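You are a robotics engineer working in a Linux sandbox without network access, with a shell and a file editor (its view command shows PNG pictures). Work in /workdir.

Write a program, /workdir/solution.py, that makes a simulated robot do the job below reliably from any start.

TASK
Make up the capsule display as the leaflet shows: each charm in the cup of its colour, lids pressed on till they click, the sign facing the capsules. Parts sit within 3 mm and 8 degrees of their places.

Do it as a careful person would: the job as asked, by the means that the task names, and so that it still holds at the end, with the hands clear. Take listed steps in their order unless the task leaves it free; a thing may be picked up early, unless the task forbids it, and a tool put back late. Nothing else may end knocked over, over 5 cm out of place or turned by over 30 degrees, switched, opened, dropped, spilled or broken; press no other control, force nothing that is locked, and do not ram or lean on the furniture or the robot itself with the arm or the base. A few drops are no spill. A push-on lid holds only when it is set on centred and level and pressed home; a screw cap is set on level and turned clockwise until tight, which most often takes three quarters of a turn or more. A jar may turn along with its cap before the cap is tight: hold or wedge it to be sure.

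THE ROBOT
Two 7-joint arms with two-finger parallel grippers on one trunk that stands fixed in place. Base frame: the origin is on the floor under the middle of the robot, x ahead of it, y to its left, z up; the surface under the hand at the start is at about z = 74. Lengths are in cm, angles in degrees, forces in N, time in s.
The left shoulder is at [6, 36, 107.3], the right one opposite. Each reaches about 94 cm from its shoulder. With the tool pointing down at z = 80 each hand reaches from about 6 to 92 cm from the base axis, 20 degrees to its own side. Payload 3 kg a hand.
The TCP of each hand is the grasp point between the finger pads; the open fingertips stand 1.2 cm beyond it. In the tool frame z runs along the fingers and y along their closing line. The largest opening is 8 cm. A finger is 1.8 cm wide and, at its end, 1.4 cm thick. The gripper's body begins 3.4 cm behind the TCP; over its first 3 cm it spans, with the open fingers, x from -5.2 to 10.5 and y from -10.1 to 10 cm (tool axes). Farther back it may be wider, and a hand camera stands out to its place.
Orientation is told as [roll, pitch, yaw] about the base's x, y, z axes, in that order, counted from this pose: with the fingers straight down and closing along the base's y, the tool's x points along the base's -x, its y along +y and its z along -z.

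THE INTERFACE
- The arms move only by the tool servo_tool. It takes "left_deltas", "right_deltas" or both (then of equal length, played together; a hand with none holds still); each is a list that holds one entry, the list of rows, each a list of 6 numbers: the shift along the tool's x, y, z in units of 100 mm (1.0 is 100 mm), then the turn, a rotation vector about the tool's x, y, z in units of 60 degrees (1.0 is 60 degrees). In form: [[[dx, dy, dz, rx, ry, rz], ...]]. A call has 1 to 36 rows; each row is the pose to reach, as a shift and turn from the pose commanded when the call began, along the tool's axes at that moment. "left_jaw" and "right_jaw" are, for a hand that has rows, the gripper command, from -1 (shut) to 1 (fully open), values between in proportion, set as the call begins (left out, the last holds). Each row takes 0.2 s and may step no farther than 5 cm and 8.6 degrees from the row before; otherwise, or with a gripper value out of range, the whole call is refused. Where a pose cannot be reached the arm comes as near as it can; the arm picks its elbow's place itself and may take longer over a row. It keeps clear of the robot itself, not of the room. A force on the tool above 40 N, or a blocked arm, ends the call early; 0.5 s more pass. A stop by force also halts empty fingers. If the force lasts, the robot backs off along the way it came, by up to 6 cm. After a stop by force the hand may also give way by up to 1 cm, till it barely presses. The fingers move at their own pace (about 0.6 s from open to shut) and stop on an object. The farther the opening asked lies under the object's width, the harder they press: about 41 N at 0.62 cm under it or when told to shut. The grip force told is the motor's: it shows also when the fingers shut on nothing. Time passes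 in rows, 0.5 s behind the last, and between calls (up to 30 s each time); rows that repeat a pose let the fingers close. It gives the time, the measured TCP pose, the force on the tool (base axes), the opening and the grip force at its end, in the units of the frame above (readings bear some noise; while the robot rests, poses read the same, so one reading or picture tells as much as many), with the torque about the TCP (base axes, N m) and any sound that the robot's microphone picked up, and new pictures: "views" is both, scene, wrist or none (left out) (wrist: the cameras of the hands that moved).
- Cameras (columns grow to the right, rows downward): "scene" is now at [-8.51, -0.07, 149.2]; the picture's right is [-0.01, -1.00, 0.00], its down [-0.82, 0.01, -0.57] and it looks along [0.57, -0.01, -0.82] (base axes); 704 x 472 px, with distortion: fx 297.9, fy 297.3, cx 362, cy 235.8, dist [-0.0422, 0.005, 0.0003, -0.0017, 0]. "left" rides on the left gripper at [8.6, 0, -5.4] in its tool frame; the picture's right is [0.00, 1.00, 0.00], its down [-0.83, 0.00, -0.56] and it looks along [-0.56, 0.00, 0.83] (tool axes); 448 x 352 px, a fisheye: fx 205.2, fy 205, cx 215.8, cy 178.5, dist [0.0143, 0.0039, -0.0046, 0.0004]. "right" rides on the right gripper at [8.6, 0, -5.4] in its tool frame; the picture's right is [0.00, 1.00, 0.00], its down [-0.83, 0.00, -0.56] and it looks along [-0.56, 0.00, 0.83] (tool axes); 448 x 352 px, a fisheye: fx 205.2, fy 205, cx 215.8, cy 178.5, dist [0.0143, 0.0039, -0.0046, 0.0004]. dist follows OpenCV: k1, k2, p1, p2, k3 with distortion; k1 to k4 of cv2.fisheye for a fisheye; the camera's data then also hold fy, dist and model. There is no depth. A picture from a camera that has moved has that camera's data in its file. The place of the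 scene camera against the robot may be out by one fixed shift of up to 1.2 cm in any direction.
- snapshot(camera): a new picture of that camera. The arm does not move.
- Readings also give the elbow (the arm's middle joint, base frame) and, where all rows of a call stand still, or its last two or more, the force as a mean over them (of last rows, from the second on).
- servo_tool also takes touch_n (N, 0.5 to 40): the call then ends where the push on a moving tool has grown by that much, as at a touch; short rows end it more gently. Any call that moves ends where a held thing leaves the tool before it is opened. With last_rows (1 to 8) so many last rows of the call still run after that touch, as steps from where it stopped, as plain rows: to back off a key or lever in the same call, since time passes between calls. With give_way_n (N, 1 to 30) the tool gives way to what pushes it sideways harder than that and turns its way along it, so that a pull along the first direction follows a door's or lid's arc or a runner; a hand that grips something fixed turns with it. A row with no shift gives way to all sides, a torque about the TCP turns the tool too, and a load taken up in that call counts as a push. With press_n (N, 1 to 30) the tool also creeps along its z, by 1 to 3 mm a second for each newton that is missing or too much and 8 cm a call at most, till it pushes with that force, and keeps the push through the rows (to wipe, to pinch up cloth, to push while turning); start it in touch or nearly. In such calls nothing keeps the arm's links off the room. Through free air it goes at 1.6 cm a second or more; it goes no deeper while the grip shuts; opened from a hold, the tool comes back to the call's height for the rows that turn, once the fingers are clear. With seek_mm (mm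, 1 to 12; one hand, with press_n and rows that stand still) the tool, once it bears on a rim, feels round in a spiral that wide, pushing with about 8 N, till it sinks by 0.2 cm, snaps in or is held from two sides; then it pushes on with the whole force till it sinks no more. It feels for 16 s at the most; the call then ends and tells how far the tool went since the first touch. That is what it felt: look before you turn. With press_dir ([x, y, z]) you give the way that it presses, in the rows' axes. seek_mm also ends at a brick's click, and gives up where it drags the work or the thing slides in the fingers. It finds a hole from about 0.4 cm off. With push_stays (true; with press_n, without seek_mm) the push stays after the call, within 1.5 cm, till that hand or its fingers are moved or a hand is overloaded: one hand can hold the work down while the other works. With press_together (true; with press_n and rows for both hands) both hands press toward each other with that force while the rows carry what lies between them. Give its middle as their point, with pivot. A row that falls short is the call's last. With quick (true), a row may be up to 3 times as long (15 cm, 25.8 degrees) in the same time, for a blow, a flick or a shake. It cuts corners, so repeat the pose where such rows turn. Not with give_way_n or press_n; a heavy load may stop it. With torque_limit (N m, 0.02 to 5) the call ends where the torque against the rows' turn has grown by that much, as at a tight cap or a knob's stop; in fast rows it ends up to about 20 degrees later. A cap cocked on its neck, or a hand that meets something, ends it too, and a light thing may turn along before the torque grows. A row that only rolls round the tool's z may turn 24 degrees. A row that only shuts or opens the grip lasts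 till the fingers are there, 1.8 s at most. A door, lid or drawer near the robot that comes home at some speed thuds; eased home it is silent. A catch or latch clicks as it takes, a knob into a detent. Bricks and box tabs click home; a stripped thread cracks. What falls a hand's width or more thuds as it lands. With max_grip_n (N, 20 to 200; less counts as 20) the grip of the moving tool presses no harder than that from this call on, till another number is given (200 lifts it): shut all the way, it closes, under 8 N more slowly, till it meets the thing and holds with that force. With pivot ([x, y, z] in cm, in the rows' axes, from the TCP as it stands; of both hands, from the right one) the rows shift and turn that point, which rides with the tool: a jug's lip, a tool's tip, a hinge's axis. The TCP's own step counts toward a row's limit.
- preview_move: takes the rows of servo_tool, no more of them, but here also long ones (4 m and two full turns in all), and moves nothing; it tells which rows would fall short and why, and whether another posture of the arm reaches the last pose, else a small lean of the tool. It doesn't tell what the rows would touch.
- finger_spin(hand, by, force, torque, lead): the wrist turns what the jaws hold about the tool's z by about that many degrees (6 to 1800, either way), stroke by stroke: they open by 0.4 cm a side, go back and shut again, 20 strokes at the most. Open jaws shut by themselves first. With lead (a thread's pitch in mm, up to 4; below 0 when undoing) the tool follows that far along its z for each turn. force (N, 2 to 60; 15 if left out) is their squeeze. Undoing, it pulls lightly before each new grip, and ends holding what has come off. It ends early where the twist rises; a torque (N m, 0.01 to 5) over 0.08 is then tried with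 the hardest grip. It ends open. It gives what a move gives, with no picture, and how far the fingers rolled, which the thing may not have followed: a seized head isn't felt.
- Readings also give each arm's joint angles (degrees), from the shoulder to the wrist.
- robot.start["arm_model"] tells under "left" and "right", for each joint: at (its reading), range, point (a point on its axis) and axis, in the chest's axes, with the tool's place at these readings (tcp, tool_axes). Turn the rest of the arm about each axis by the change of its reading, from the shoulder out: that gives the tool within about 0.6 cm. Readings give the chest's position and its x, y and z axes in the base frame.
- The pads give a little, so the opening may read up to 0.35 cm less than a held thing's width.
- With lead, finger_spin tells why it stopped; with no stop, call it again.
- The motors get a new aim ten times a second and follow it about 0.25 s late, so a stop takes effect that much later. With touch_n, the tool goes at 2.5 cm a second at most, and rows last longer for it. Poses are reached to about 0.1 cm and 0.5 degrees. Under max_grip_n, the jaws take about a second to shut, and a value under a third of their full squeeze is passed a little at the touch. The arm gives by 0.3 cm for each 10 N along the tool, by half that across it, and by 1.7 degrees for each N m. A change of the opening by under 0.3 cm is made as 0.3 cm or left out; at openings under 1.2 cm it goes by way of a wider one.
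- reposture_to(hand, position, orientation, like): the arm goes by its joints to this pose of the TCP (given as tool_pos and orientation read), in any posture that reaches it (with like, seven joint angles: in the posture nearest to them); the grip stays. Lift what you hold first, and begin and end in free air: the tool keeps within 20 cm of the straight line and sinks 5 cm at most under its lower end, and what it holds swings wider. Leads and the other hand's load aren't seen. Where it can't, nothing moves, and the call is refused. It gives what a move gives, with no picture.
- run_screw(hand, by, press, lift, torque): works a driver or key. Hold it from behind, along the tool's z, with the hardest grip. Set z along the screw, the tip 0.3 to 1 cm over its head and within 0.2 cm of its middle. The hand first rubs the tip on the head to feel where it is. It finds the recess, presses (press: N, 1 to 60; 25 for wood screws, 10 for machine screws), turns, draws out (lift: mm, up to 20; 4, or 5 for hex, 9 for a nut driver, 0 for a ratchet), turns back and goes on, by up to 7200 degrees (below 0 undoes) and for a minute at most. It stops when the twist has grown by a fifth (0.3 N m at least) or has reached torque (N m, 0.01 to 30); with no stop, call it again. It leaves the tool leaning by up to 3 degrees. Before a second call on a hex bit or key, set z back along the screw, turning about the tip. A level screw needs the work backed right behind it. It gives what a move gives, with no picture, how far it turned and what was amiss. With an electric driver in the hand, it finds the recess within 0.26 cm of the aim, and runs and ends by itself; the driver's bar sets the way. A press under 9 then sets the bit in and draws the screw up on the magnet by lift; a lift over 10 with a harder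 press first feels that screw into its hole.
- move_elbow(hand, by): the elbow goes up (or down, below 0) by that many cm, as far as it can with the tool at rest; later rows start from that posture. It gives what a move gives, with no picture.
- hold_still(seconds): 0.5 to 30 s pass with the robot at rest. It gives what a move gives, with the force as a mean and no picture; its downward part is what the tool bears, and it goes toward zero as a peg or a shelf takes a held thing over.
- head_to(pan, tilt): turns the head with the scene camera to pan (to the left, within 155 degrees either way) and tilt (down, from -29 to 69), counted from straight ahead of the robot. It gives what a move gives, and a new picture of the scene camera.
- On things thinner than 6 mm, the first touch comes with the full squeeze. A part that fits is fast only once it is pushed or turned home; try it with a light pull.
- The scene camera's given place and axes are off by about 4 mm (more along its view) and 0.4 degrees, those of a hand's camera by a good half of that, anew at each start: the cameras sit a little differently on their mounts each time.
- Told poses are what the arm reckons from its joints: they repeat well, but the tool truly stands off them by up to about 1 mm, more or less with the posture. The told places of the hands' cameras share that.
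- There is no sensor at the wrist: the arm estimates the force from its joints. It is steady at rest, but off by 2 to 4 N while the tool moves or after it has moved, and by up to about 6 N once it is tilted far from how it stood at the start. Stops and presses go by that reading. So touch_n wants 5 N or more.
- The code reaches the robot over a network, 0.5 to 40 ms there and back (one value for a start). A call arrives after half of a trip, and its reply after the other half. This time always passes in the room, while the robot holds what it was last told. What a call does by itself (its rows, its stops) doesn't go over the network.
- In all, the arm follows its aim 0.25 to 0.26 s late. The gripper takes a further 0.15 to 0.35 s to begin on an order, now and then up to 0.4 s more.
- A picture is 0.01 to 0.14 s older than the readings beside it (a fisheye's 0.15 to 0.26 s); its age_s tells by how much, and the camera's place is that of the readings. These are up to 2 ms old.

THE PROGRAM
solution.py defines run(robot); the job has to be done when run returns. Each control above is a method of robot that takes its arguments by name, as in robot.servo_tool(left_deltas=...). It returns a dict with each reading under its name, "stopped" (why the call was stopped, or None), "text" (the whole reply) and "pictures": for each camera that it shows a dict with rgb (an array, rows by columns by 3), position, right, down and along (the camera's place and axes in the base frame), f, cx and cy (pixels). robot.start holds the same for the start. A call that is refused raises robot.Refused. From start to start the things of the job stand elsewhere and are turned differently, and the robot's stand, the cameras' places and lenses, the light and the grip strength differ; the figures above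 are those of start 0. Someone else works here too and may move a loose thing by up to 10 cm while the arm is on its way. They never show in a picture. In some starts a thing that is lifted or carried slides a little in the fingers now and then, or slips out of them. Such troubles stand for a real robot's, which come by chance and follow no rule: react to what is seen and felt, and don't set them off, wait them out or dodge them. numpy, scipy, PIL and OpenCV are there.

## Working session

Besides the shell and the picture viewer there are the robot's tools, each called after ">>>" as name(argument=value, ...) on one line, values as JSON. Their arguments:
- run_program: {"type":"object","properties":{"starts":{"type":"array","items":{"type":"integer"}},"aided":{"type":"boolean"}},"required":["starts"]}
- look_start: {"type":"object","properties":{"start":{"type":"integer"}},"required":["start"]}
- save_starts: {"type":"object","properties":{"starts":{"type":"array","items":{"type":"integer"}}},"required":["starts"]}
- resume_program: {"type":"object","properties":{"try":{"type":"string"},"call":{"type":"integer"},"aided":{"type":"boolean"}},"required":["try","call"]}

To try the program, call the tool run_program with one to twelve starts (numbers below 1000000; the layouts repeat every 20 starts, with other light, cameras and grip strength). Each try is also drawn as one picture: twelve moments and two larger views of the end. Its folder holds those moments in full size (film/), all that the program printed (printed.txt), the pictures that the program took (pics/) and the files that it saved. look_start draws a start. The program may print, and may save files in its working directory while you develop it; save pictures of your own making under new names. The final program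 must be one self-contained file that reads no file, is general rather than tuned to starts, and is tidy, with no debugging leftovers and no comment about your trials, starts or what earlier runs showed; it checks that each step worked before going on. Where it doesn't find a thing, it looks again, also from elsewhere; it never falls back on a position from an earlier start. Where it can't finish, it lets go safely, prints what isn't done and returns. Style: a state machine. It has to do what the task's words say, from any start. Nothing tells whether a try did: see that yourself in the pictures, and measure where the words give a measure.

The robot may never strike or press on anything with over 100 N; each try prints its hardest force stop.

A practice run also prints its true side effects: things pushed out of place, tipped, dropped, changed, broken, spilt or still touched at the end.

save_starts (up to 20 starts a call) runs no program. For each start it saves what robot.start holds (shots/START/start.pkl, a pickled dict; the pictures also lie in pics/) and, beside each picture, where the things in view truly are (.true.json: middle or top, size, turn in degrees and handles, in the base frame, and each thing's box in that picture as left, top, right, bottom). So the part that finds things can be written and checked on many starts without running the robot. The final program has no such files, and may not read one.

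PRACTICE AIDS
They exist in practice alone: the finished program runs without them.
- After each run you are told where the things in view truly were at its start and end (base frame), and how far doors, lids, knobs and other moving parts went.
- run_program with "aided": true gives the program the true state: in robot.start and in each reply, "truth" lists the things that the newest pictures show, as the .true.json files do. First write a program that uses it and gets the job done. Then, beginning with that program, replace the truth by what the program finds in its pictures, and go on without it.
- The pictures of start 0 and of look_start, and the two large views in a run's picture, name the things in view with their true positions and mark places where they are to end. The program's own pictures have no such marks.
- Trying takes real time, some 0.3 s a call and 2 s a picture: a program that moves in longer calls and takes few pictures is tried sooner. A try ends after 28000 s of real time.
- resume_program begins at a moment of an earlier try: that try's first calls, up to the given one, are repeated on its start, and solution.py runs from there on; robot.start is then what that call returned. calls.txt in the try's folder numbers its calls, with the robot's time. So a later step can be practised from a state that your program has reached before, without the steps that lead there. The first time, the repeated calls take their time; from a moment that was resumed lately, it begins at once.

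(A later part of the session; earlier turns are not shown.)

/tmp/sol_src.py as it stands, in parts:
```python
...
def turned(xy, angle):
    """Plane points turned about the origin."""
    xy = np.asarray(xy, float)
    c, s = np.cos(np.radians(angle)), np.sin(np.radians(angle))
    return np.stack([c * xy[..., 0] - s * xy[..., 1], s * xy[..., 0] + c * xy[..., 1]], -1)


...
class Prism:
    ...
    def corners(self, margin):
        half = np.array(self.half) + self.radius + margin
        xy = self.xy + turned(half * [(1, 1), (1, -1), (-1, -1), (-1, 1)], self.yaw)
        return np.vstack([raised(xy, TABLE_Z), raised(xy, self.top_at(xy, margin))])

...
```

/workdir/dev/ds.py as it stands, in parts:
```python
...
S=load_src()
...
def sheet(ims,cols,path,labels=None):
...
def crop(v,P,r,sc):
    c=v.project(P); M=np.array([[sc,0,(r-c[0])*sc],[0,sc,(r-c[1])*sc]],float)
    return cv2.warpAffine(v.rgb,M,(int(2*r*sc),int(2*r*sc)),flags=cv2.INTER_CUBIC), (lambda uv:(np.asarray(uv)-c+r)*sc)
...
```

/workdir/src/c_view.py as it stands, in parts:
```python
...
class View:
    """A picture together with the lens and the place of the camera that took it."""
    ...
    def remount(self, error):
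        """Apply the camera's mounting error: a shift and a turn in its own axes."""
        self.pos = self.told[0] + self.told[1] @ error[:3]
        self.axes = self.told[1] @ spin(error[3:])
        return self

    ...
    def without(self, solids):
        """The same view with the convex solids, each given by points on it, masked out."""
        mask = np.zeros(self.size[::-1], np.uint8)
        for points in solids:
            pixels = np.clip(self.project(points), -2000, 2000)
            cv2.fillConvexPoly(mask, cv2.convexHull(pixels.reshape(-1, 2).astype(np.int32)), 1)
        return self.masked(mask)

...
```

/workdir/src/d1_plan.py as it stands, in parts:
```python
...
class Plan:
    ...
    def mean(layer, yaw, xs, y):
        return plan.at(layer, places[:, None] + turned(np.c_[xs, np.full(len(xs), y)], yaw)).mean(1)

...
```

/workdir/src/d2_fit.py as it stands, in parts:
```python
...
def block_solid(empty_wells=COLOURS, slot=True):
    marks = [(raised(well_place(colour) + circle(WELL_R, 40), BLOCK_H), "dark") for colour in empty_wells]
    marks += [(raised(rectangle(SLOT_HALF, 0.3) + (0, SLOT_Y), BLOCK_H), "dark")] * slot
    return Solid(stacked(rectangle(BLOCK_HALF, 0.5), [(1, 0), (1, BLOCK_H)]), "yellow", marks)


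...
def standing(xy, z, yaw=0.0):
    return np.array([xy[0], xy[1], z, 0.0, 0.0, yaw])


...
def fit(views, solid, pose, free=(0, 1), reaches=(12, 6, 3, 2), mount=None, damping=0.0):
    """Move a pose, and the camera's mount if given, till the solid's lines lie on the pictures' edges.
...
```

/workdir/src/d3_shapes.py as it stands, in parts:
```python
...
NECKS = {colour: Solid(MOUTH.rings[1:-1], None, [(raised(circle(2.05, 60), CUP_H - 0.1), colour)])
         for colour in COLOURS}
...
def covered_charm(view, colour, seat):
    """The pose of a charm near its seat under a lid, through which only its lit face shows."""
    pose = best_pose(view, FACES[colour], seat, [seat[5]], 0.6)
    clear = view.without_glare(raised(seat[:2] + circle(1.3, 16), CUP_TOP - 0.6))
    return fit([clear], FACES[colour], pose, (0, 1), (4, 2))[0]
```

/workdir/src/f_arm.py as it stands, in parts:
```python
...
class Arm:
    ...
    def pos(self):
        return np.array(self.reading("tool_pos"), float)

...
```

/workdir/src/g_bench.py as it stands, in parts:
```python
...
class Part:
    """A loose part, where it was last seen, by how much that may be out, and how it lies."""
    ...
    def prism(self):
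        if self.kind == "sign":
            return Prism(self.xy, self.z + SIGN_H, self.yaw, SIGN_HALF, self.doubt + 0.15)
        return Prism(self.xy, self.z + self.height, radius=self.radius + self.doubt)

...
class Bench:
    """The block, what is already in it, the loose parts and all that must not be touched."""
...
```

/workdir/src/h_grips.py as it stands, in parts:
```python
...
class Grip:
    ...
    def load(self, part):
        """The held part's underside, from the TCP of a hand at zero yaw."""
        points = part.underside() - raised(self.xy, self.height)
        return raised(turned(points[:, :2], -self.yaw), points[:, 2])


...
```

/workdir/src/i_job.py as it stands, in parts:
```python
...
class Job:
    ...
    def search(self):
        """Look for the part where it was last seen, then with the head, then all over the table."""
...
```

>>> run_program(starts=[4202,7304,1548,9610,3373,8834,2655,6097,5120,7766,3818,9451])

```text
start 4202: the program ran to its end; ended at 743 s after 364 calls; force stops 0; side effects: none; picture: runs/031_start4202/film.png
truly, at the start (base frame, cm): capsule display block middle [55.2, 9.9, 75.2], turned 92.0 degrees; capsule cup middle [32.6, 42.1, 75.3], turned 158.0 degrees; heart charm middle [38.4, 19.8, 74.6], turned 26.0 degrees; capsule cup middle [39.8, 12.9, 75.3], turned 67.0 degrees; star charm middle [55.9, 29.3, 74.6], turned -173.0 degrees; capsule cup middle [31.3, 19.6, 75.3], turned 106.0 degrees; dice charm middle [38.2, 5.2, 74.8], turned 172.0 degrees; capsule cup middle [42.0, 34.7, 75.3], turned -91.0 degrees; bear charm middle [36.8, 28.7, 74.6], turned 13.0 degrees; capsule sign middle [57.8, -11.5, 78.8], turned -60.0 degrees; capsule lid middle [41.6, -17.9, 75.3],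 turned -59.0 degrees; capsule lid middle [37.2, -26.4, 75.3], turned 108.0 degrees; capsule lid middle [40.2, -0.7, 75.3], turned -60.0 degrees; capsule lid middle [34.2, -10.1, 75.3], turned 177.0 degrees; sign rest middle [57.8, -11.5, 75.1], turned -60.0 degrees; screw-on key ring middle [44.9, 46.5, 77.0], turned -90.0 degrees
truly, at the end (base frame, cm): capsule display block middle [55.2, 9.9, 75.2], turned 92.0 degrees; capsule cup middle [57.2, -0.3, 76.7], turned 171.0 degrees; capsule cup middle [57.1, 6.6, 76.7], turned 68.0 degrees; star charm middle [57.0, 6.5, 76.4], turned 90.0 degrees; capsule cup middle [56.9, 13.4, 76.7], turned 88.0 degrees; dice charm middle [56.8, 13.2, 76.6], turned 92.0 degrees; capsule cup middle [56.6, 20.1, 76.7], turned -154.0 degrees; bear charm middle [56.7, 20.1, 76.4], turned 92.0 degrees; capsule sign middle [51.3, 9.9, 79.6], turned 92.0 degrees; capsule lid middle [56.9, 13.4, 79.0], turned -57.0 degrees; capsule lid middle [56.5, 20.1, 79.0], turned 109.0 degrees; capsule lid middle [57.3, -0.3, 79.0], turned -58.0 degrees; capsule lid middle [57.1, 6.6, 79.0], turned 179.0 degrees; screw-on key ring middle [44.9, 46.5, 77.0], turned -90.0 degrees; star bead middle [45.0, 51.2, 75.4], turned -90.0 degrees; flower bead middle [44.9, 55.8, 75.4], turned -90.0 degrees
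The display is made up.

start 7304: the program ran to its end; ended at 747 s after 372 calls; force stops 0; side effects: none; picture: runs/031_start7304/film.png
truly, at the start (base frame, cm): capsule display block middle [49.5, 1.0, 75.2], turned -90.0 degrees; capsule cup middle [36.1, 25.4, 75.3], turned -170.0 degrees; heart charm middle [46.9, 18.5, 74.6], turned 83.0 degrees; capsule cup middle [32.1, 15.8, 75.3], turned -152.0 degrees; star charm middle [58.4, -12.7, 74.6], turned -135.0 degrees; capsule cup middle [35.1, 34.7, 75.3], turned -86.0 degrees; dice charm middle [51.9, -16.5, 74.8], turned -151.0 degrees; capsule cup middle [46.2, 28.8, 75.3], turned -138.0 degrees; bear charm middle [52.5, 21.2, 74.6], turned 14.0 degrees; capsule sign middle [54.6, -24.4, 78.8], turned -85.0 degrees; capsule lid middle [33.5, -6.0, 75.3], turned -14.0 degrees; capsule lid middle [34.8, -18.5, 75.3], turned -158.0 degrees; capsule lid middle [35.2, -28.6, 75.3], turned -113.0 degrees; capsule lid middle [55.4, -34.9, 75.3], turned -174.0 degrees; sign rest middle [54.6, -24.4, 75.1], turned -85.0 degrees; bead loop middle [89.9, 24.5, 104.1], turned -86.0 degrees
truly, at the end (base frame, cm): capsule display block middle [49.5, 0.8, 75.2], turned -90.0 degrees; capsule cup middle [47.7, 10.9, 76.7], turned -170.0 degrees; heart charm middle [47.6, 11.0, 76.4], turned -90.0 degrees; capsule cup middle [47.7, 4.3, 76.7], turned -155.0 degrees; star charm middle [48.0, 4.5, 76.4], turned -90.0 degrees; capsule cup middle [47.8, -2.7, 76.7], turned -86.0 degrees; dice charm middle [47.8, -2.6, 76.6], turned -90.0 degrees; capsule cup middle [47.8, -9.5, 76.7], turned -157.0 degrees; bear charm middle [47.7, -9.5, 76.4], turned -92.0 degrees; capsule sign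 middle [53.3, 0.7, 79.6], turned -90.0 degrees; capsule lid middle [47.7, 10.9, 79.0], turned -15.0 degrees; capsule lid middle [47.7, 4.3, 78.9], turned -158.0 degrees; capsule lid middle [47.8, -2.7, 79.0], turned -101.0 degrees; capsule lid middle [47.7, -9.5, 79.0], turned -175.0 degrees; letter bead middle [39.9, 55.4, 75.6], turned -95.0 degrees; flower bead middle [39.9, 50.8, 75.4], turned -90.0 degrees
Setback in carry (cup of the green capsule): stopped in row 17 (left hand): the held thing left the tool
The display is made up.

start 1548: the program ran to its end; ended at 733 s after 379 calls; force stops 0; side effects: none; picture: runs/031_start1548/film.png
truly, at the start (base frame, cm): capsule display block middle [50.3, 0.9, 75.2], turned -92.0 degrees; capsule cup middle [37.0, 20.0, 75.3], turned 158.0 degrees; heart charm middle [26.0, 10.3, 74.6], turned -34.0 degrees; capsule cup middle [27.9, 17.7, 75.3], turned -5.0 degrees; star charm middle [35.6, -5.8, 74.6], turned 118.0 degrees; capsule cup middle [27.0, -4.1, 75.3], turned 147.0 degrees; dice charm middle [40.9, -2.2, 74.8], turned 41.0 degrees; capsule cup middle [33.7, 6.8, 75.3], turned -134.0 degrees; bear charm middle [51.4, -16.7, 74.6], turned 42.0 degrees; capsule sign middle [56.9, -27.9, 78.8], turned -88.0 degrees; capsule lid middle [38.6, -12.3, 75.3], turned -15.0 degrees; capsule lid middle [35.2, -20.2, 75.3], turned 81.0 degrees; capsule lid middle [38.6, -28.2, 75.3], turned -104.0 degrees; capsule lid middle [60.7, -18.0, 75.3], turned -95.0 degrees; leaflet middle [74.8, 14.8, 87.3], turned -99.0 degrees; sign rest middle [56.9, -27.9, 75.1], turned -88.0 degrees
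truly, at the end (base frame, cm): capsule display block middle [50.3, 0.8, 75.2], turned -92.0 degrees; capsule cup middle [48.9, 11.1, 76.7], turned 157.0 degrees; heart charm middle [48.7, 11.0, 76.4], turned -92.0 degrees; capsule cup middle [48.7, 4.2, 76.7], turned -7.0 degrees; star charm middle [48.8, 4.3, 76.4], turned -92.0 degrees; capsule cup middle [48.5, -2.6, 76.7], turned 145.0 degrees; dice charm middle [48.5, -2.4, 76.6], turned -92.0 degrees; capsule cup middle [48.3, -9.3, 76.7], turned -135.0 degrees; bear charm middle [48.3, -9.3, 76.4], turned -92.0 degrees; capsule sign middle [54.1, 0.8, 79.6], turned -92.0 degrees; capsule lid middle [48.9, 11.1, 78.9], turned -7.0 degrees; capsule lid middle [48.5, -2.6, 79.0], turned 77.0 degrees; capsule lid middle [48.3, -9.3, 79.0], turned -107.0 degrees; capsule lid middle [48.7, 4.2, 79.0], turned -68.0 degrees; letter bead middle [39.9, 55.4, 75.6], turned -95.0 degrees; flower bead middle [39.9, 50.8, 75.4], turned -90.0 degrees
The display is made up.

start 9610: the program ran to its end; ended at 847 s after 407 calls; force stops 0; side effects: none; picture: runs/031_start9610/film.png
truly, at the start (base frame, cm): capsule display block middle [47.1, -1.8, 75.2], turned 92.0 degrees; capsule cup middle [35.7, 28.8, 75.3], turned 101.0 degrees; heart charm middle [57.9, 7.3, 74.6], turned 94.0 degrees; capsule cup middle [33.0, 16.6, 75.3], turned -15.0 degrees; star charm middle [34.2, -14.0, 74.6], turned -69.0 degrees; capsule cup middle [24.1, 11.6, 75.3], turned -47.0 degrees; dice charm middle [43.2, -31.9, 74.8], turned 169.0 degrees; capsule cup middle [53.8, 23.2, 75.3], turned -147.0 degrees; bear charm middle [42.4, 27.7, 74.6], turned -144.0 degrees; capsule sign middle [42.6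, -23.9, 78.8], turned -82.0 degrees; capsule lid middle [25.4, -3.1, 75.3], turned -96.0 degrees; capsule lid middle [32.2, 5.1, 75.3], turned -78.0 degrees; capsule lid middle [32.6, -3.8, 75.3], turned 88.0 degrees; capsule lid middle [33.2, -36.6, 75.3], turned 69.0 degrees; bead cluster keyring middle [89.9, -50.0, 104.3], turned -96.0 degrees; bead loop middle [89.9, 19.5, 104.1], turned -86.0 degrees
truly, at the end (base frame, cm): capsule display block middle [47.1, -1.8, 75.2], turned 92.0 degrees; capsule cup middle [49.3, -11.8, 76.7], turned 75.0 degrees; heart charm middle [49.5, -11.9, 76.4], turned 92.0 degrees; capsule cup middle [49.1, -5.1, 76.7], turned -13.0 degrees; star charm middle [49.0, -5.2, 76.4], turned 92.0 degrees; capsule cup middle [49.0, 1.5, 76.7], turned -45.0 degrees; dice charm middle [48.9, 1.7, 76.6], turned 93.0 degrees; capsule cup middle [48.7, 8.5, 76.7], turned -147.0 degrees; bear charm middle [48.7, 8.5, 76.4], turned 91.0 degrees; capsule sign middle [43.3, -1.8, 79.6], turned 91.0 degrees; capsule lid middle [49.0, 1.5, 79.0], turned -95.0 degrees; capsule lid middle [49.0, -5.1, 79.0], turned -76.0 degrees; capsule lid middle [49.3, -11.8, 79.0], turned 39.0 degrees; capsule lid middle [48.7, 8.5, 79.0], turned 71.0 degrees; letter bead middle [39.9, 50.4, 75.6], turned -95.0 degrees; spare bead middle [45.5, 50.4, 75.6], turned -89.0 degrees
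Setback in carry (lid of the green capsule): the arm fell short
The display is made up.

start 3373: the program ran to its end; ended at 727 s after 355 calls; force stops 0; side effects: none; picture: runs/031_start3373/film.png
truly, at the start (base frame, cm): capsule display block middle [53.4, -3.1, 75.2], turned 91.0 degrees; capsule cup middle [32.8, 21.6, 75.3], turned 84.0 degrees; heart charm middle [57.3, 22.7, 74.6], turned -159.0 degrees; capsule cup middle [27.6, 10.5, 75.3], turned 7.0 degrees; star charm middle [37.8, -14.9, 74.6], turned 34.0 degrees; capsule cup middle [44.5, 31.4, 75.3], turned -53.0 degrees; dice charm middle [37.8, -19.2, 74.8], turned 170.0 degrees; capsule cup middle [45.2, 19.5, 75.3], turned 96.0 degrees; bear charm middle [63.8, 28.8, 74.6], turned -140.0 degrees; capsule sign middle [48.2, -26.7, 78.8], turned -90.0 degrees; capsule lid middle [29.7, -30.4, 75.3], turned -124.0 degrees; capsule lid middle [40.1, -28.0, 75.3], turned 99.0 degrees; capsule lid middle [28.8, -19.9, 75.3], turned -104.0 degrees; capsule lid middle [39.8, -4.6, 75.3], turned 130.0 degrees; sign rest middle [48.2, -26.7, 75.1], turned -90.0 degrees; bead cluster keyring middle [89.9, -45.0, 104.3], turned -96.0 degrees
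truly, at the end (base frame, cm): capsule display block middle [53.4, -3.1, 75.2], turned 91.0 degrees; capsule cup middle [55.3, -13.2, 76.7], turned 85.0 degrees; capsule cup middle [55.3, -6.4, 76.7], turned 8.0 degrees; star charm middle [55.2, -6.4, 76.4], turned 91.0 degrees; capsule cup middle [55.2, 0.4, 76.7], turned -52.0 degrees; dice charm middle [55.3, 0.5, 76.6], turned 90.0 degrees; capsule cup middle [55.2, 7.1, 76.7], turned 97.0 degrees; bear charm middle [55.2, 7.2, 76.4], turned 91.0 degrees; capsule sign middle [49.6, -3.0, 79.6], turned 91.0 degrees; capsule lid middle [55.2, 7.1, 79.0], turned -124.0 degrees; capsule lid middle [55.3, -6.3, 79.0], turned 52.0 degrees; capsule lid middle [55.2, 0.4, 79.0], turned -105.0 degrees; capsule lid middle [55.3, -13.2, 78.9], turned 131.0 degrees; letter bead middle [39.9, 55.4, 75.6], turned -95.0 degrees; flower bead middle [39.9, 50.8, 75.4], turned -90.0 degrees; letter bead middle [45.5, 50.8, 75.6], turned -93.0 degrees
The display is made up.

start 8834: the program ran to its end; ended at 716 s after 381 calls; force stops 0; side effects: none; picture: runs/031_start8834/film.png
truly, at the start (base frame, cm): capsule display block middle [57.0, 18.2, 75.2], turned -79.0 degrees; capsule cup middle [40.3, 37.9, 75.3], turned 74.0 degrees; heart charm middle [48.3, 40.0, 74.6], turned -174.0 degrees; capsule cup middle [42.2, 17.1, 75.3], turned 82.0 degrees; star charm middle [62.0, 48.7, 74.6], turned 101.0 degrees; capsule cup middle [42.7, 27.0, 75.3], turned 124.0 degrees; dice charm middle [33.4, -1.8, 74.8], turned -114.0 degrees; capsule cup middle [57.0, 37.7, 75.3], turned 168.0 degrees; bear charm middle [53.9, -1.3, 74.6], turned 158.0 degrees; capsule sign middle [61.5, -8.0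, 78.8], turned -86.0 degrees; capsule lid middle [32.1, 25.4, 75.3], turned -40.0 degrees; capsule lid middle [40.9, -8.9, 75.3], turned 140.0 degrees; capsule lid middle [49.1, -18.0, 75.3], turned 1.0 degrees; capsule lid middle [38.5, 6.3, 75.3], turned -41.0 degrees; sign rest middle [61.5, -8.0, 75.1], turned -86.0 degrees; bead cluster keyring middle [94.9, -30.0, 104.3], turned -96.0 degrees
truly, at the end (base frame, cm): capsule display block middle [57.0, 18.4, 75.2], turned -79.0 degrees; capsule cup middle [53.3, 28.0, 76.7], turned 75.0 degrees; heart charm middle [53.3, 27.9, 76.4], turned -78.0 degrees; capsule cup middle [54.6, 21.3, 76.7], turned 84.0 degrees; star charm middle [54.8, 21.3, 76.4], turned -79.0 degrees; capsule cup middle [55.9, 14.6, 76.7], turned 126.0 degrees; dice charm middle [56.0, 14.6, 76.6], turned -81.0 degrees; capsule cup middle [57.3, 8.0, 76.7], turned 170.0 degrees; bear charm middle [57.2, 8.0, 76.4], turned -77.0 degrees; capsule sign middle [60.7, 19.1, 79.6], turned -79.0 degrees; capsule lid middle [53.3, 28.0, 79.0], turned -38.0 degrees; capsule lid middle [55.9, 14.6, 78.9], turned 140.0 degrees; capsule lid middle [57.3, 8.1, 79.0], turned 0.0 degrees; capsule lid middle [54.7, 21.3, 79.0], turned -39.0 degrees; screw-on key ring middle [44.9, 56.5, 77.0], turned -90.0 degrees; star bead middle [45.0, 61.2, 75.4], turned -90.0 degrees
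The display is made up.

start 2655: the program ran to its end; ended at 740 s after 388 calls; force stops 0; side effects: none; picture: runs/031_start2655/film.png
truly, at the start (base frame, cm): capsule display block middle [50.9, 11.6, 75.2], turned -93.0 degrees; capsule cup middle [47.0, 32.7, 75.3], turned -29.0 degrees; heart charm middle [27.9, -17.0, 74.6], turned 77.0 degrees; capsule cup middle [33.8, 30.7, 75.3], turned 89.0 degrees; star charm middle [61.0, -1.1, 74.6], turned 94.0 degrees; capsule cup middle [37.8, 17.3, 75.3], turned 29.0 degrees; dice charm middle [29.4, 10.4, 74.8], turned 101.0 degrees; capsule cup middle [31.8, 52.4, 75.3], turned -88.0 degrees; bear charm middle [38.0, -12.5, 74.6], turned -5.0 degrees; capsule sign middle [56.0, -13.8, 78.8], turned -84.0 degrees; capsule lid middle [59.8, -23.3, 75.3], turned -174.0 degrees; capsule lid middle [37.6, 4.8, 75.3], turned 17.0 degrees; capsule lid middle [37.3, -6.0, 75.3], turned 106.0 degrees; capsule lid middle [41.5, -19.0, 75.3], turned -120.0 degrees; sign rest middle [56.0, -13.8, 75.1], turned -84.0 degrees; leaflet middle [78.3, 6.7, 87.3], turned -75.0 degrees
truly, at the end (base frame, cm): capsule display block middle [50.9, 11.3, 75.2], turned -94.0 degrees; capsule cup middle [49.8, 21.6, 76.7], turned -33.0 degrees; heart charm middle [49.7, 21.7, 76.4], turned -95.0 degrees; capsule cup middle [49.3, 14.7, 76.7], turned 86.0 degrees; capsule cup middle [49.0, 8.0, 76.7], turned 36.0 degrees; capsule cup middle [48.6, 1.3, 76.7], turned -131.0 degrees; bear charm middle [48.7, 1.3, 76.4], turned -94.0 degrees; capsule sign middle [54.7, 11.1, 79.6], turned -93.0 degrees; capsule lid middle [48.5, 1.3, 79.0], turned -177.0 degrees; capsule lid middle [49.8,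 21.6, 78.9], turned 13.0 degrees; capsule lid middle [49.3, 14.7, 78.9], turned 109.0 degrees; capsule lid middle [49.0, 8.0, 79.0], turned -112.0 degrees; screw-on key ring middle [39.9, 51.5, 77.0], turned -90.0 degrees; star bead middle [40.0, 56.2, 75.4], turned -90.0 degrees; spare bead middle [45.5, 56.2, 75.6], turned -86.0 degrees; flower bead middle [39.9, 60.8, 75.4], turned -90.0 degrees
The display is made up.

start 6097: the program ran to its end; ended at 724 s after 374 calls; force stops 0; side effects: none; picture: runs/031_start6097/film.png
truly, at the start (base frame, cm): capsule display block middle [56.3, 4.0, 75.2], turned -94.0 degrees; capsule cup middle [33.8, 17.6, 75.3], turned 0.0 degrees; heart charm middle [44.6, 5.9, 74.6], turned -110.0 degrees; capsule cup middle [38.5, 33.6, 75.3], turned 150.0 degrees; star charm middle [45.7, 0.8, 74.6], turned -165.0 degrees; capsule cup middle [43.9, 14.0, 75.3], turned 109.0 degrees; dice charm middle [35.7, 4.0, 74.8], turned -170.0 degrees; capsule cup middle [53.5, 25.4, 75.3], turned -156.0 degrees; bear charm middle [43.7, -16.1, 74.6], turned 147.0 degrees; capsule sign middle [51.2, -17.6, 78.8], turned -85.0 degrees; capsule lid middle [41.7, -23.1, 75.3], turned -31.0 degrees; capsule lid middle [59.0, -29.4, 75.3], turned 171.0 degrees; capsule lid middle [34.1, -7.4, 75.3], turned -71.0 degrees; capsule lid middle [68.1, -26.1, 75.3], turned 27.0 degrees; sign rest middle [51.2, -17.6, 75.1], turned -85.0 degrees; cracked bead middle [56.1, 41.6, 75.6], turned -95.0 degrees
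truly, at the end (base frame, cm): capsule display block middle [56.2, 3.7, 75.2], turned -95.0 degrees; capsule cup middle [55.3, 14.0, 76.7], turned -4.0 degrees; heart charm middle [55.2, 14.0, 76.4], turned -94.0 degrees; capsule cup middle [54.8, 7.4, 76.7], turned 156.0 degrees; capsule cup middle [54.2, 0.5, 76.7], turned 112.0 degrees; dice charm middle [54.2, 0.7, 76.6], turned -96.0 degrees; capsule cup middle [53.6, -6.2, 76.7], turned -161.0 degrees; bear charm middle [53.6, -6.2, 76.4], turned -95.0 degrees; capsule sign middle [60.0, 3.5, 79.6], turned -95.0 degrees; capsule lid middle [54.8, 7.4, 78.9], turned -24.0 degrees; capsule lid middle [53.6, -6.2, 78.9], turned -143.0 degrees; capsule lid middle [55.3, 14.0, 79.0], turned -66.0 degrees; capsule lid middle [54.2, 0.5, 78.9], turned 31.0 degrees; letter bead middle [44.9, 55.4, 75.6], turned -95.0 degrees; flower bead middle [44.9, 50.8, 75.4], turned -90.0 degrees; star bead middle [45.0, 46.2, 75.4], turned -90.0 degrees
The display is made up.

start 5120: the program ran to its end; ended at 790 s after 397 calls; force stops 0; side effects: none; picture: runs/031_start5120/film.png
truly, at the start (base frame, cm): capsule display block middle [53.0, 15.2, 75.2], turned -90.0 degrees; capsule cup middle [31.1, 11.8, 75.3], turned 173.0 degrees; heart charm middle [37.2, -6.4, 74.6], turned 31.0 degrees; capsule cup middle [30.6, 19.3, 75.3], turned 88.0 degrees; star charm middle [43.1, -4.2, 74.6], turned 62.0 degrees; capsule cup middle [43.9, 34.6, 75.3], turned -32.0 degrees; dice charm middle [61.5, 13.3, 74.8], turned -133.0 degrees; capsule cup middle [61.6, 35.0, 75.3], turned 69.0 degrees; bear charm middle [42.5, 12.1, 74.6], turned -138.0 degrees; capsule sign middle [42.9, -17.1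, 78.8], turned -65.0 degrees; capsule lid middle [28.5, 2.4, 75.3], turned 81.0 degrees; capsule lid middle [39.3, 6.0, 75.3], turned -5.0 degrees; capsule lid middle [51.1, -6.4, 75.3], turned 112.0 degrees; capsule lid middle [27.7, -20.2, 75.3], turned -53.0 degrees; bead cluster keyring middle [89.9, -35.0, 104.3], turned -96.0 degrees; bead cluster keyring middle [89.9, -44.0, 104.3], turned -91.0 degrees
truly, at the end (base frame, cm): capsule display block middle [53.0, 15.4, 75.2], turned -90.0 degrees; capsule cup middle [51.3, 25.6, 76.7], turned 173.0 degrees; heart charm middle [51.1, 25.6, 76.4], turned -91.0 degrees; capsule cup middle [51.3, 18.8, 76.7], turned 89.0 degrees; star charm middle [51.3, 19.0, 76.4], turned -89.0 degrees; capsule cup middle [51.2, 11.9, 76.7], turned -32.0 degrees; dice charm middle [51.2, 11.9, 76.6], turned -90.0 degrees; capsule cup middle [51.3, 5.3, 76.7], turned 70.0 degrees; bear charm middle [51.3, 5.2, 76.4], turned -90.0 degrees; capsule sign middle [56.8, 15.3, 79.6], turned -90.0 degrees; capsule lid middle [51.2, 12.0, 79.0], turned 79.0 degrees; capsule lid middle [51.3, 25.6, 78.9], turned -5.0 degrees; capsule lid middle [51.3, 18.8, 78.9], turned 73.0 degrees; capsule lid middle [51.3, 5.3, 79.0], turned -52.0 degrees; screw-on key ring middle [39.9, 51.5, 77.0], turned -90.0 degrees; star bead middle [40.0, 56.2, 75.4], turned -90.0 degrees
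The display is made up.

start 7766: the program ran to its end; ended at 767 s after 384 calls; force stops 0; side effects: none; picture: runs/031_start7766/film.png
truly, at the start (base frame, cm): capsule display block middle [64.0, -10.6, 75.2], turned 100.0 degrees; capsule cup middle [59.5, 22.8, 75.3], turned -8.0 degrees; heart charm middle [49.1, -4.2, 74.6], turned 65.0 degrees; capsule cup middle [48.4, -13.2, 75.3], turned -107.0 degrees; star charm middle [74.5, 8.2, 74.6], turned -37.0 degrees; capsule cup middle [38.8, 5.1, 75.3], turned 124.0 degrees; dice charm middle [52.1, -39.5, 74.8], turned 151.0 degrees; capsule cup middle [37.9, 24.2, 75.3], turned -9.0 degrees; bear charm middle [53.1, 5.6, 74.6], turned 166.0 degrees; capsule sign middle [67.5, -35.4, 78.8], turned -69.0 degrees; capsule lid middle [48.8, -21.3, 75.3], turned 73.0 degrees; capsule lid middle [40.1, -22.4, 75.3], turned -63.0 degrees; capsule lid middle [54.9, -31.3, 75.3], turned -69.0 degrees; capsule lid middle [42.5, -30.8, 75.3], turned -84.0 degrees; sign rest middle [67.5, -35.4, 75.1], turned -69.0 degrees; leaflet middle [84.1, -17.5, 87.3], turned -91.0 degrees
truly, at the end (base frame, cm): capsule display block middle [64.0, -10.6, 75.2], turned 100.0 degrees; capsule cup middle [67.6, -20.2, 76.7], turned -7.0 degrees; heart charm middle [67.6, -20.2, 76.4], turned 101.0 degrees; capsule cup middle [66.3, -13.7, 76.7], turned -106.0 degrees; star charm middle [66.2, -13.6, 76.4], turned 101.0 degrees; capsule cup middle [65.2, -6.8, 76.7], turned 123.0 degrees; dice charm middle [65.1, -6.9, 76.6], turned 100.0 degrees; capsule cup middle [63.9, -0.2, 76.7], turned -9.0 degrees; bear charm middle [63.9, -0.3, 76.4], turned 100.0 degrees; capsule sign middle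 [60.2, -11.2, 79.6], turned 100.0 degrees; capsule lid middle [67.6, -20.2, 79.0], turned 62.0 degrees; capsule lid middle [63.9, -0.2, 79.0], turned -63.0 degrees; capsule lid middle [66.4, -13.7, 79.0], turned -70.0 degrees; capsule lid middle [65.2, -6.8, 79.0], turned -84.0 degrees; letter bead middle [49.9, 45.4, 75.6], turned -95.0 degrees; flower bead middle [49.9, 40.8, 75.4], turned -90.0 degrees
The display is made up.

start 3818: the program ran to its end; ended at 720 s after 375 calls; force stops 0; side effects: none; picture: runs/031_start3818/film.png
truly, at the start (base frame, cm): capsule display block middle [64.3, -12.7, 75.2], turned -22.0 degrees; capsule cup middle [56.9, 16.1, 75.3], turned -3.0 degrees; heart charm middle [75.4, -26.8, 74.6], turned -159.0 degrees; capsule cup middle [50.4, 32.8, 75.3], turned 73.0 degrees; star charm middle [51.2, 16.1, 74.6], turned -116.0 degrees; capsule cup middle [49.4, 8.3, 75.3], turned 128.0 degrees; dice charm middle [50.5, 1.9, 74.8], turned -111.0 degrees; capsule cup middle [63.7, 5.1, 75.3], turned -131.0 degrees; bear charm middle [69.8, 12.1, 74.6], turned -95.0 degrees; capsule sign middle [74.8, -34.6, 78.8], turned -54.0 degrees; capsule lid middle [49.4, -39.3, 75.3], turned -81.0 degrees; capsule lid middle [64.0, -30.2, 75.3], turned 121.0 degrees; capsule lid middle [55.8, -30.2, 75.3], turned -139.0 degrees; capsule lid middle [47.7, -31.4, 75.3], turned -163.0 degrees; screw-on key ring middle [59.9, 31.5, 77.0], turned -90.0 degrees; star bead middle [60.0, 36.2, 75.4], turned -90.0 degrees
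truly, at the end (base frame, cm): capsule display block middle [64.2, -12.6, 75.2], turned -22.0 degrees; capsule cup middle [54.1, -10.3, 76.7], turned -5.0 degrees; heart charm middle [54.1, -10.4, 76.4], turned -22.0 degrees; capsule cup middle [60.4, -12.9, 76.7], turned 72.0 degrees; capsule cup middle [66.8, -15.6, 76.7], turned 134.0 degrees; dice charm middle [66.8, -15.6, 76.6], turned -24.0 degrees; capsule cup middle [73.0, -18.1, 76.7], turned -134.0 degrees; bear charm middle [73.0, -18.1, 76.4], turned -22.0 degrees; capsule sign middle [65.7, -9.1, 79.6], turned -22.0 degrees; capsule lid middle [73.0, -18.1, 79.0], turned -83.0 degrees; capsule lid middle [54.1, -10.3, 79.0], turned 109.0 degrees; capsule lid middle [60.5, -12.9, 79.0], turned -160.0 degrees; capsule lid middle [66.8, -15.6, 78.9], turned -155.0 degrees; letter bead middle [59.9, 45.4, 75.6], turned -95.0 degrees; flower bead middle [59.9, 40.8, 75.4], turned -90.0 degrees; star bead middle [60.0, 36.2, 75.4], turned -90.0 degrees
The display is made up.

start 9451: the program ran to its end; ended at 873 s after 440 calls; force stops 0; side effects: none; picture: runs/031_start9451/film.png
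truly, at the start (base frame, cm): capsule display block middle [54.4, 11.0, 75.2], turned 90.0 degrees; capsule cup middle [49.2, 33.3, 75.3], turned -85.0 degrees; heart charm middle [42.5, 6.2, 74.6], turned -43.0 degrees; capsule cup middle [35.5, 5.4, 75.3], turned -86.0 degrees; star charm middle [30.8, -9.5, 74.6], turned 114.0 degrees; capsule cup middle [31.7, 12.8, 75.3], turned 126.0 degrees; dice charm middle [42.0, -1.2, 74.8], turned -76.0 degrees; capsule cup middle [39.8, 23.9, 75.3], turned -113.0 degrees; bear charm middle [33.1, 41.0, 74.6], turned 82.0 degrees; capsule sign middle [48.4, -18.3, 78.8], turned -85.0 degrees; capsule lid middle [28.6, -23.5, 75.3], turned 121.0 degrees; capsule lid middle [66.2, -25.3, 75.3], turned -96.0 degrees; capsule lid middle [38.3, -12.2, 75.3], turned 158.0 degrees; capsule lid middle [37.1, -24.4, 75.3], turned 59.0 degrees; leaflet middle [74.8, 11.5, 87.3], turned -86.0 degrees; cracked bead middle [51.1, 46.6, 75.6], turned -95.0 degrees
truly, at the end (base frame, cm): capsule display block middle [54.4, 10.7, 75.2], turned 90.0 degrees; capsule cup middle [56.3, 0.7, 76.7], turned -84.0 degrees; capsule cup middle [56.1, 7.5, 76.7], turned -105.0 degrees; star charm middle [55.9, 7.5, 76.4], turned 91.0 degrees; capsule cup middle [56.2, 14.1, 76.7], turned 128.0 degrees; dice charm middle [56.1, 14.2, 76.6], turned 90.0 degrees; capsule cup middle [56.1, 21.0, 76.7], turned -113.0 degrees; bear charm middle [56.0, 20.9, 76.4], turned 90.0 degrees; capsule sign middle [50.6, 10.6, 79.6], turned 90.0 degrees; capsule lid middle [56.3, 14.0, 79.0], turned 120.0 degrees; capsule lid middle [56.1, 21.0, 79.0], turned -96.0 degrees; capsule lid middle [56.3, 0.7, 79.0], turned 159.0 degrees; capsule lid middle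 [56.1, 7.5, 78.9], turned 77.0 degrees; screw-on key ring middle [39.9, 46.5, 77.0], turned -90.0 degrees; star bead middle [40.0, 51.2, 75.4], turned -90.0 degrees; flower bead middle [39.9, 55.8, 75.4], turned -90.0 degrees
The display is made up.
```

```bash
cd /workdir; cat > dev/meas.py <<'EOF'
import numpy as np,sys
# line: start | block x y yaw | 4 x (cup x y [charm x y yaw]) | sign x y yaw
OFF=[-0.09,0.12,0,0.05]; N=['heart','star','dice','bear']
for line in open(sys.argv[1]):
    if not line.strip(): continue
    p=[[float(x) for x in q.split()] for q in line.split('|')]; b=p[1]; a=np.radians(b[2]); R=np.array([[np.cos(a),np.sin(a)],[-np.sin(a),np.cos(a)]]); s=f'{int(p[0][0]):6d}'
    for k in range(4):
        q=p[2+k]; seat=np.array([(k-1.5)*6.8,-1.8]); cup=R@(np.array(q[:2])-b[:2]); s+=f' |cup {np.linalg.norm(cup-seat):.2f} {N[k]}'
        if len(q)>2:
            c=R@(np.array(q[2:4])-b[:2])-(0,OFF[k]); s+=f' {np.linalg.norm(c-seat):.2f}/{np.linalg.norm(c-cup):.2f} {(q[4]-b[2]+180)%360-180:+.0f}'
        else: s+='    hidden   '
    q=p[6]; print(s,f'|sign {np.linalg.norm(R@(np.array(q[:2])-b[:2])-(0,3.8)):.2f} {q[2]-b[2]:+.0f}')
EOF
cat > dev/e031.txt <<'EOF'
4202|55.2 9.9 92|57.2 -0.3|57.1 6.6 57.0 6.5 90|56.9 13.4 56.8 13.2 92|56.6 20.1 56.7 20.1 92|51.3 9.9 92
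7304|49.5 0.8 -90|47.7 10.9 47.6 11.0 -90|47.7 4.3 48.0 4.5 -90|47.8 -2.7 47.8 -2.6 -90|47.8 -9.5 47.7 -9.5 -92|53.3 0.7 -90
1548|50.3 0.8 -92|48.9 11.1 48.7 11.0 -92|48.7 4.2 48.8 4.3 -92|48.5 -2.6 48.5 -2.4 -92|48.3 -9.3 48.3 -9.3 -92|54.1 0.8 -92
9610|47.1 -1.8 92|49.3 -11.8 49.5 -11.9 92|49.1 -5.1 49.0 -5.2 92|49.0 1.5 48.9 1.7 93|48.7 8.5 48.7 8.5 91|43.3 -1.8 91
3373|53.4 -3.1 91|55.3 -13.2|55.3 -6.4 55.2 -6.4 91|55.2 0.4 55.3 0.5 90|55.2 7.1 55.2 7.2 91|49.6 -3.0 91
8834|57.0 18.4 -79|53.3 28.0 53.3 27.9 -78|54.6 21.3 54.8 21.3 -79|55.9 14.6 56.0 14.6 -81|57.3 8.0 57.2 8.0 -77|60.7 19.1 -79
2655|50.9 11.3 -94|49.8 21.6 49.7 21.7 -95|49.3 14.7|49.0 8.0|48.6 1.3 48.7 1.3 -94|54.7 11.1 -93
6097|56.2 3.7 -95|55.3 14.0 55.2 14.0 -94|54.8 7.4|54.2 0.5 54.2 0.7 -96|53.6 -6.2 53.6 -6.2 -95|60.0 3.5 -95
5120|53.0 15.4 -90|51.3 25.6 51.1 25.6 -91|51.3 18.8 51.3 19.0 -89|51.2 11.9 51.2 11.9 -90|51.3 5.3 51.3 5.2 -90|56.8 15.3 -90
7766|64.0 -10.6 100|67.6 -20.2 67.6 -20.2 101|66.3 -13.7 66.2 -13.6 101|65.2 -6.8 65.1 -6.9 100|63.9 -0.2 63.9 -0.3 100|60.2 -11.2 100
3818|64.2 -12.6 -22|54.1 -10.3 54.1 -10.4 -22|60.4 -12.9|66.8 -15.6 66.8 -15.6 -24|73.0 -18.1 73.0 -18.1 -22|65.7 -9.1 -22
9451|54.4 10.7 90|56.3 0.7|56.1 7.5 55.9 7.5 91|56.2 14.1 56.1 14.2 90|56.1 21.0 56.0 20.9 90|50.6 10.6 90
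EOF
python dev/meas.py dev/e031.txt; ls runs/031_start7304/pics | wc -l; sed -n 1,5p runs/031_start7304/calls.txt; cat runs/031_start7304/pics/$(ls runs/031_start7304/pics | sed -n 21p)
```

```text
  4202 |cup 0.17 heart    hidden    |cup 0.04 star 0.06/0.10 -2 |cup 0.04 dice 0.18/0.22 +0 |cup 0.07 bear 0.12/0.15 +0 |sign 0.17 +0
  7304 |cup 0.10 heart 0.01/0.10 +0 |cup 0.10 star 0.35/0.27 +0 |cup 0.14 dice 0.10/0.10 +0 |cup 0.14 bear 0.11/0.15 -2 |sign 0.10 +0
  1548 |cup 0.06 heart 0.09/0.15 +0 |cup 0.10 star 0.07/0.11 +0 |cup 0.13 dice 0.18/0.20 +0 |cup 0.16 bear 0.11/0.05 +0 |sign 0.13 +0
  9610 |cup 0.14 heart 0.16/0.15 +0 |cup 0.09 star 0.12/0.10 +0 |cup 0.27 dice 0.13/0.22 +1 |cup 0.16 bear 0.21/0.05 -1 |sign 0.13 -1
  3373 |cup 0.10 heart    hidden    |cup 0.08 star 0.09/0.02 +0 |cup 0.09 dice 0.23/0.14 -1 |cup 0.18 bear 0.24/0.11 +0 |sign 0.17 +0
  8834 |cup 0.07 heart 0.18/0.12 +1 |cup 0.10 star 0.15/0.09 +0 |cup 0.12 dice 0.17/0.10 -2 |cup 0.13 bear 0.06/0.15 +2 |sign 0.04 +0
  2655 |cup 0.02 heart 0.10/0.09 -1 |cup 0.12 star    hidden    |cup 0.14 dice    hidden    |cup 0.21 bear 0.26/0.05 +0 |sign 0.07 +1
  6097 |cup 0.02 heart 0.03/0.01 +1 |cup 0.18 star    hidden    |cup 0.09 dice 0.25/0.20 -1 |cup 0.13 bear 0.11/0.05 +0 |sign 0.13 +0
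  5120 |cup 0.10 heart 0.01/0.11 -1 |cup 0.10 star 0.20/0.23 +1 |cup 0.10 dice 0.10/0.00 +0 |cup 0.14 bear 0.05/0.11 +0 |sign 0.10 +0
  7766 |cup 0.14 heart 0.12/0.09 +1 |cup 0.09 star 0.07/0.12 +1 |cup 0.14 dice 0.09/0.14 +0 |cup 0.11 bear 0.07/0.10 +0 |sign 0.08 +0
  3818 |cup 0.15 heart 0.15/0.04 +0 |cup 0.10 star    hidden    |cup 0.13 dice 0.13/0.00 -2 |cup 0.02 bear 0.06/0.05 +0 |sign 0.08 +0
  9451 |cup 0.22 heart    hidden    |cup 0.22 star 0.27/0.08 +1 |cup 0.00 dice 0.14/0.14 +0 |cup 0.14 bear 0.15/0.11 +0 |sign 0.10 +0
180
1 4.6 s servo_tool
2 7.7 s servo_tool
3 7.7 s snapshot
4 14.5 s servo_tool
5 14.5 s snapshot
{"position": [53.05, 8.95, 91.13], "right": [0.0001, -1.0, 0.0018], "down": [-0.8278, 0.001, 0.561], "along": [-0.561, -0.0015, -0.8278], "f": 205.2, "cx": 215.8, "cy": 178.5, "fy": 205.0, "dist": [0.0143, 0.0039, -0.0046, 0.0004], "model": "fisheye", "age_s": 0.189}
```

```bash
cd /workdir/dev; cat > pv.py <<'EOF'
from ds import *
import json
from PIL import Image
np.set_printoptions(precision=2,suppress=True,linewidth=200)
S.DBG=lambda *a:None
CAM=np.column_stack([[0,1,0],[-0.8278,0,-0.561],[-0.561,0,0.8278]])
def views(run):
    out=[]
    for f in sorted(glob.glob(f'/workdir/runs/{run}/pics/*.json'),key=lambda f:int(f.split('/')[-1].split('_')[0])):
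        if 'true' in f: continue
        k,cam=f.split('/')[-1][:-5].split('_'); p=json.load(open(f)); p['rgb']=np.array(Image.open(f[:-4]+'png').convert('RGB'))
        if cam=='scene' or int(k)==0: continue
        R=np.column_stack([p['right'],p['down'],p['along']])@CAM.T
        out.append((int(k),cam,S.View(p,(np.array(p['position'])-R@(8.6,0,-5.4),R,8.0))))
    return out
def calibrated(run,block):
    V=views(run); M={}
    for cam in('left','right'):
        vs=[v for k,c,v in V if c==cam][:4]; M[cam]=np.zeros(6)
        pose,q=S.fit(vs,S.block_solid(),S.standing(block,74,block[2]),(0,1,5),(12,8,5,3,2),M[cam])
    for k,c,v in V: v.remount(M[c])
    return V,pose
def story(run,block,colours=S.COLOURS,last=False):
    V,pose=calibrated(run,block); B=S.Bench(); B.block=pose; res={}
    for k,cam,v in V:
        for c in colours:
            seat=B.seat('charm',c)
            if np.linalg.norm(v.pos[:2]-seat[:2])>2.6 or not 87<v.pos[2]<89.5: continue
            cups=[S.Part('cup',d,B.seat('cup',d)[:2],z=S.WELL_Z+2).prism().corners(0.1) for d in S.COLOURS]
            p,q=S.fit([v.without(cups)],S.block_solid((),True),B.block,(0,1,5),(10,5,2),damping=50.)
            if q>0.6: B.block=p
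            seat=B.seat('charm',c)
            cup,qn=S.fit([v],S.NECKS[c],B.seat('cup',c),(0,1),(5,3,2))
            ch=S.covered_charm(v,c,seat)
            loc=lambda d:S.turned(d[:2],-seat[5])
            res.setdefault(c,[]).append((k,cam,v,loc(cup-seat),loc(ch-seat),seat))
    return res
if __name__=='__main__':
    res=story(sys.argv[1],np.array(sys.argv[2:5],float),sys.argv[5:] or S.COLOURS); ims=[]; lab=[]
    for c,rs in res.items():
        for k,cam,v,cup,ch,seat in rs:
            print(c,k,cam,'cup',cup,'charm',ch); ims.append(crop(v,seat[:3]+(0,0,1.3),52,2.4)[0]); lab.append(f'{c} {k}')
    sheet(ims,min(6,len(ims)),'/workdir/v/a.png',lab)
EOF
python pv.py 031_start7304 49.5 1.0 -90 yellow
```

```text
yellow 80 left cup [-0.17 -0.05] charm [-0.19  0.33]
yellow 194 right cup [-0.16 -0.01] charm [-0.55  0.22]
yellow 200 right cup [-0.08 -0.03] charm [-0.09  0.01]
yellow 318 right cup [-0.   -0.07] charm [-0.18  0.05]
yellow 328 right cup [-0.12 -0.04] charm [-0.32  0.13]
```

View /workdir/v/a.png

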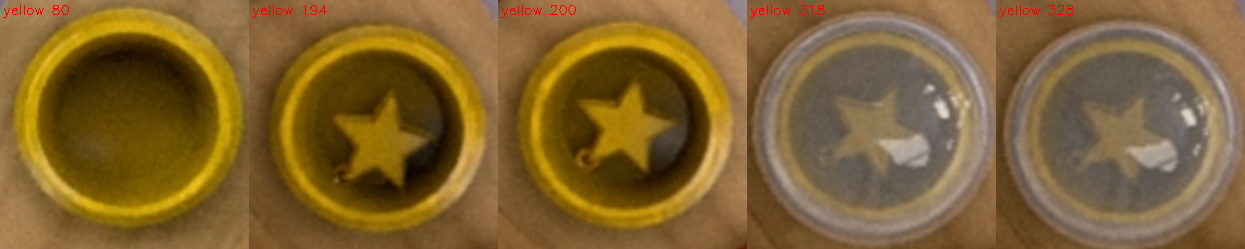

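```bash
cd /workdir/dev; cat > t_off.py <<'EOF'
import re,glob,sys,numpy as np
np.set_printoptions(precision=2,suppress=True,linewidth=200)
A=lambda s:np.array(s.split(),float); rows=[]
for f in sorted(sum([glob.glob(f'/workdir/runs/{p}/debug.txt') for p in sys.argv[1:]],[])):
    st={}; col=None
    for l in open(f):
        m=re.match(r"-- \w+ \('\w+', '(\w+)'",l)
        if m: col=m[1]
        m=re.search(r"charm in \[(.*?)\] \[(.*?)\]",l)
        if m: c=A(m[1]); st[col]=[(c,-A(m[2])-c/2)]
        m=re.search(r"lid on (\w+) \S+ \[(.*?)\] \[(.*?)\]",l)
        if m and col in st:
            c=A(m[2]); st[col].append((c,A(m[3])-c/2))
            if len(st[col])==2: rows.append([col,st[col],f.split('/')[-2]])
n=np.linalg.norm; P=[50,75,90,95,100]
def show(label,x): print(label.ljust(26),len(x),np.percentile(x,P))
for k,w in enumerate(('charm in','lid set','clicked')):
    R=[r[1][k] for r in rows if len(r[1])>k]
    show(w+' |r|',[n(r) for c,r in R]); show(w+' |c|',[n(c) for c,r in R]); show(w+' |r+c|',[n(c+r) for c,r in R])
for col in ('pink','yellow','blue','green'): show('set dr '+col,[n(r[1][1][1]-r[1][0][1]) for r in rows if r[0]==col])
show('set dc',[n(r[1][1][0]-r[1][0][0]) for r in rows])
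show('press dr',[n(r[1][2][1]-r[1][1][1]) for r in rows if len(r[1])>2]); show('press dc',[n(r[1][2][0]-r[1][1][0]) for r in rows if len(r[1])>2])
print('mean c',np.mean([r[1][-1][0] for r in rows],0),'mean dr',np.mean([r[1][1][1]-r[1][0][1] for r in rows],0))
D=np.array([[*(r[1][1][1]-r[1][0][1]),*(r[1][1][0]-r[1][0][0]),*r[1][0][0]] for r in rows]); print(np.corrcoef(D.T)[:2])
EOF
python t_off.py '025*' '030*'; grep -h "down \[" ../runs/030*/debug.txt | head -0; grep -h -A1 -- "-- set_lid" ../runs/030*/debug.txt | grep down | awk '{print}' | head -12
```

```text
charm in |r|               90 [0.08 0.11 0.14 0.15 0.18]
charm in |c|               90 [0.09 0.12 0.13 0.17 0.19]
charm in |r+c|             90 [0.07 0.1  0.12 0.14 0.2 ]
lid set |r|                90 [0.08 0.12 0.19 0.22 0.37]
lid set |c|                90 [0.09 0.11 0.13 0.15 0.21]
lid set |r+c|              90 [0.1  0.14 0.19 0.24 0.34]
clicked |r|                87 [0.09 0.12 0.17 0.2  0.34]
clicked |c|                87 [0.09 0.12 0.14 0.17 0.19]
clicked |r+c|              87 [0.1  0.15 0.21 0.24 0.34]
set dr pink                22 [0.05 0.07 0.09 0.1  0.17]
set dr yellow              22 [0.07 0.11 0.16 0.16 0.29]
set dr blue                22 [0.05 0.1  0.15 0.2  0.32]
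set dr green               24 [0.08 0.13 0.23 0.25 0.27]
set dc                     90 [0.04 0.06 0.1  0.13 0.17]
press dr                   87 [0.02 0.03 0.05 0.07 0.36]
press dc                   87 [0.03 0.04 0.08 0.09 0.12]
mean c [0.04 0.02] mean dr [0.05 0.01]
[[ 1.    0.23 -0.37 -0.07  0.36  0.03]
 [ 0.23  1.   -0.31 -0.36  0.19  0.25]]
    down [0.02 0.04 0.42] False [-2.3, -1.8, -0.5]
    down [0.07 0.   0.34] False [-1.0, 0.7, 0.5]
    down [-0.04 -0.01  0.48] False [-2.3, 0.1, 0.6]
    down [-0.05  0.01  0.41] False [-0.4, 0.5, -0.3]
    down [0.   0.01 0.39] False [-1.3, 0.3, 1.0]
    down [-0.02  0.01  0.52] False [-1.0, 1.3, -1.5]
    down [-0.02 -0.03  0.48] False [-2.2, 0.4, 0.5]
    down [0.03 0.04 0.44] False [-0.4, 1.0, 1.2]
    down [-0.03 -0.03  0.42] False [-0.4, 0.0, 0.9]
    down [-0.    0.02  0.37] False [-0.1, -0.4, 1.3]
    down [-0.01  0.03  0.43] False [0.6, -1.5, 0.9]
    down [0.01 0.   0.36] False [0.9, -1.5, 1.6]
```

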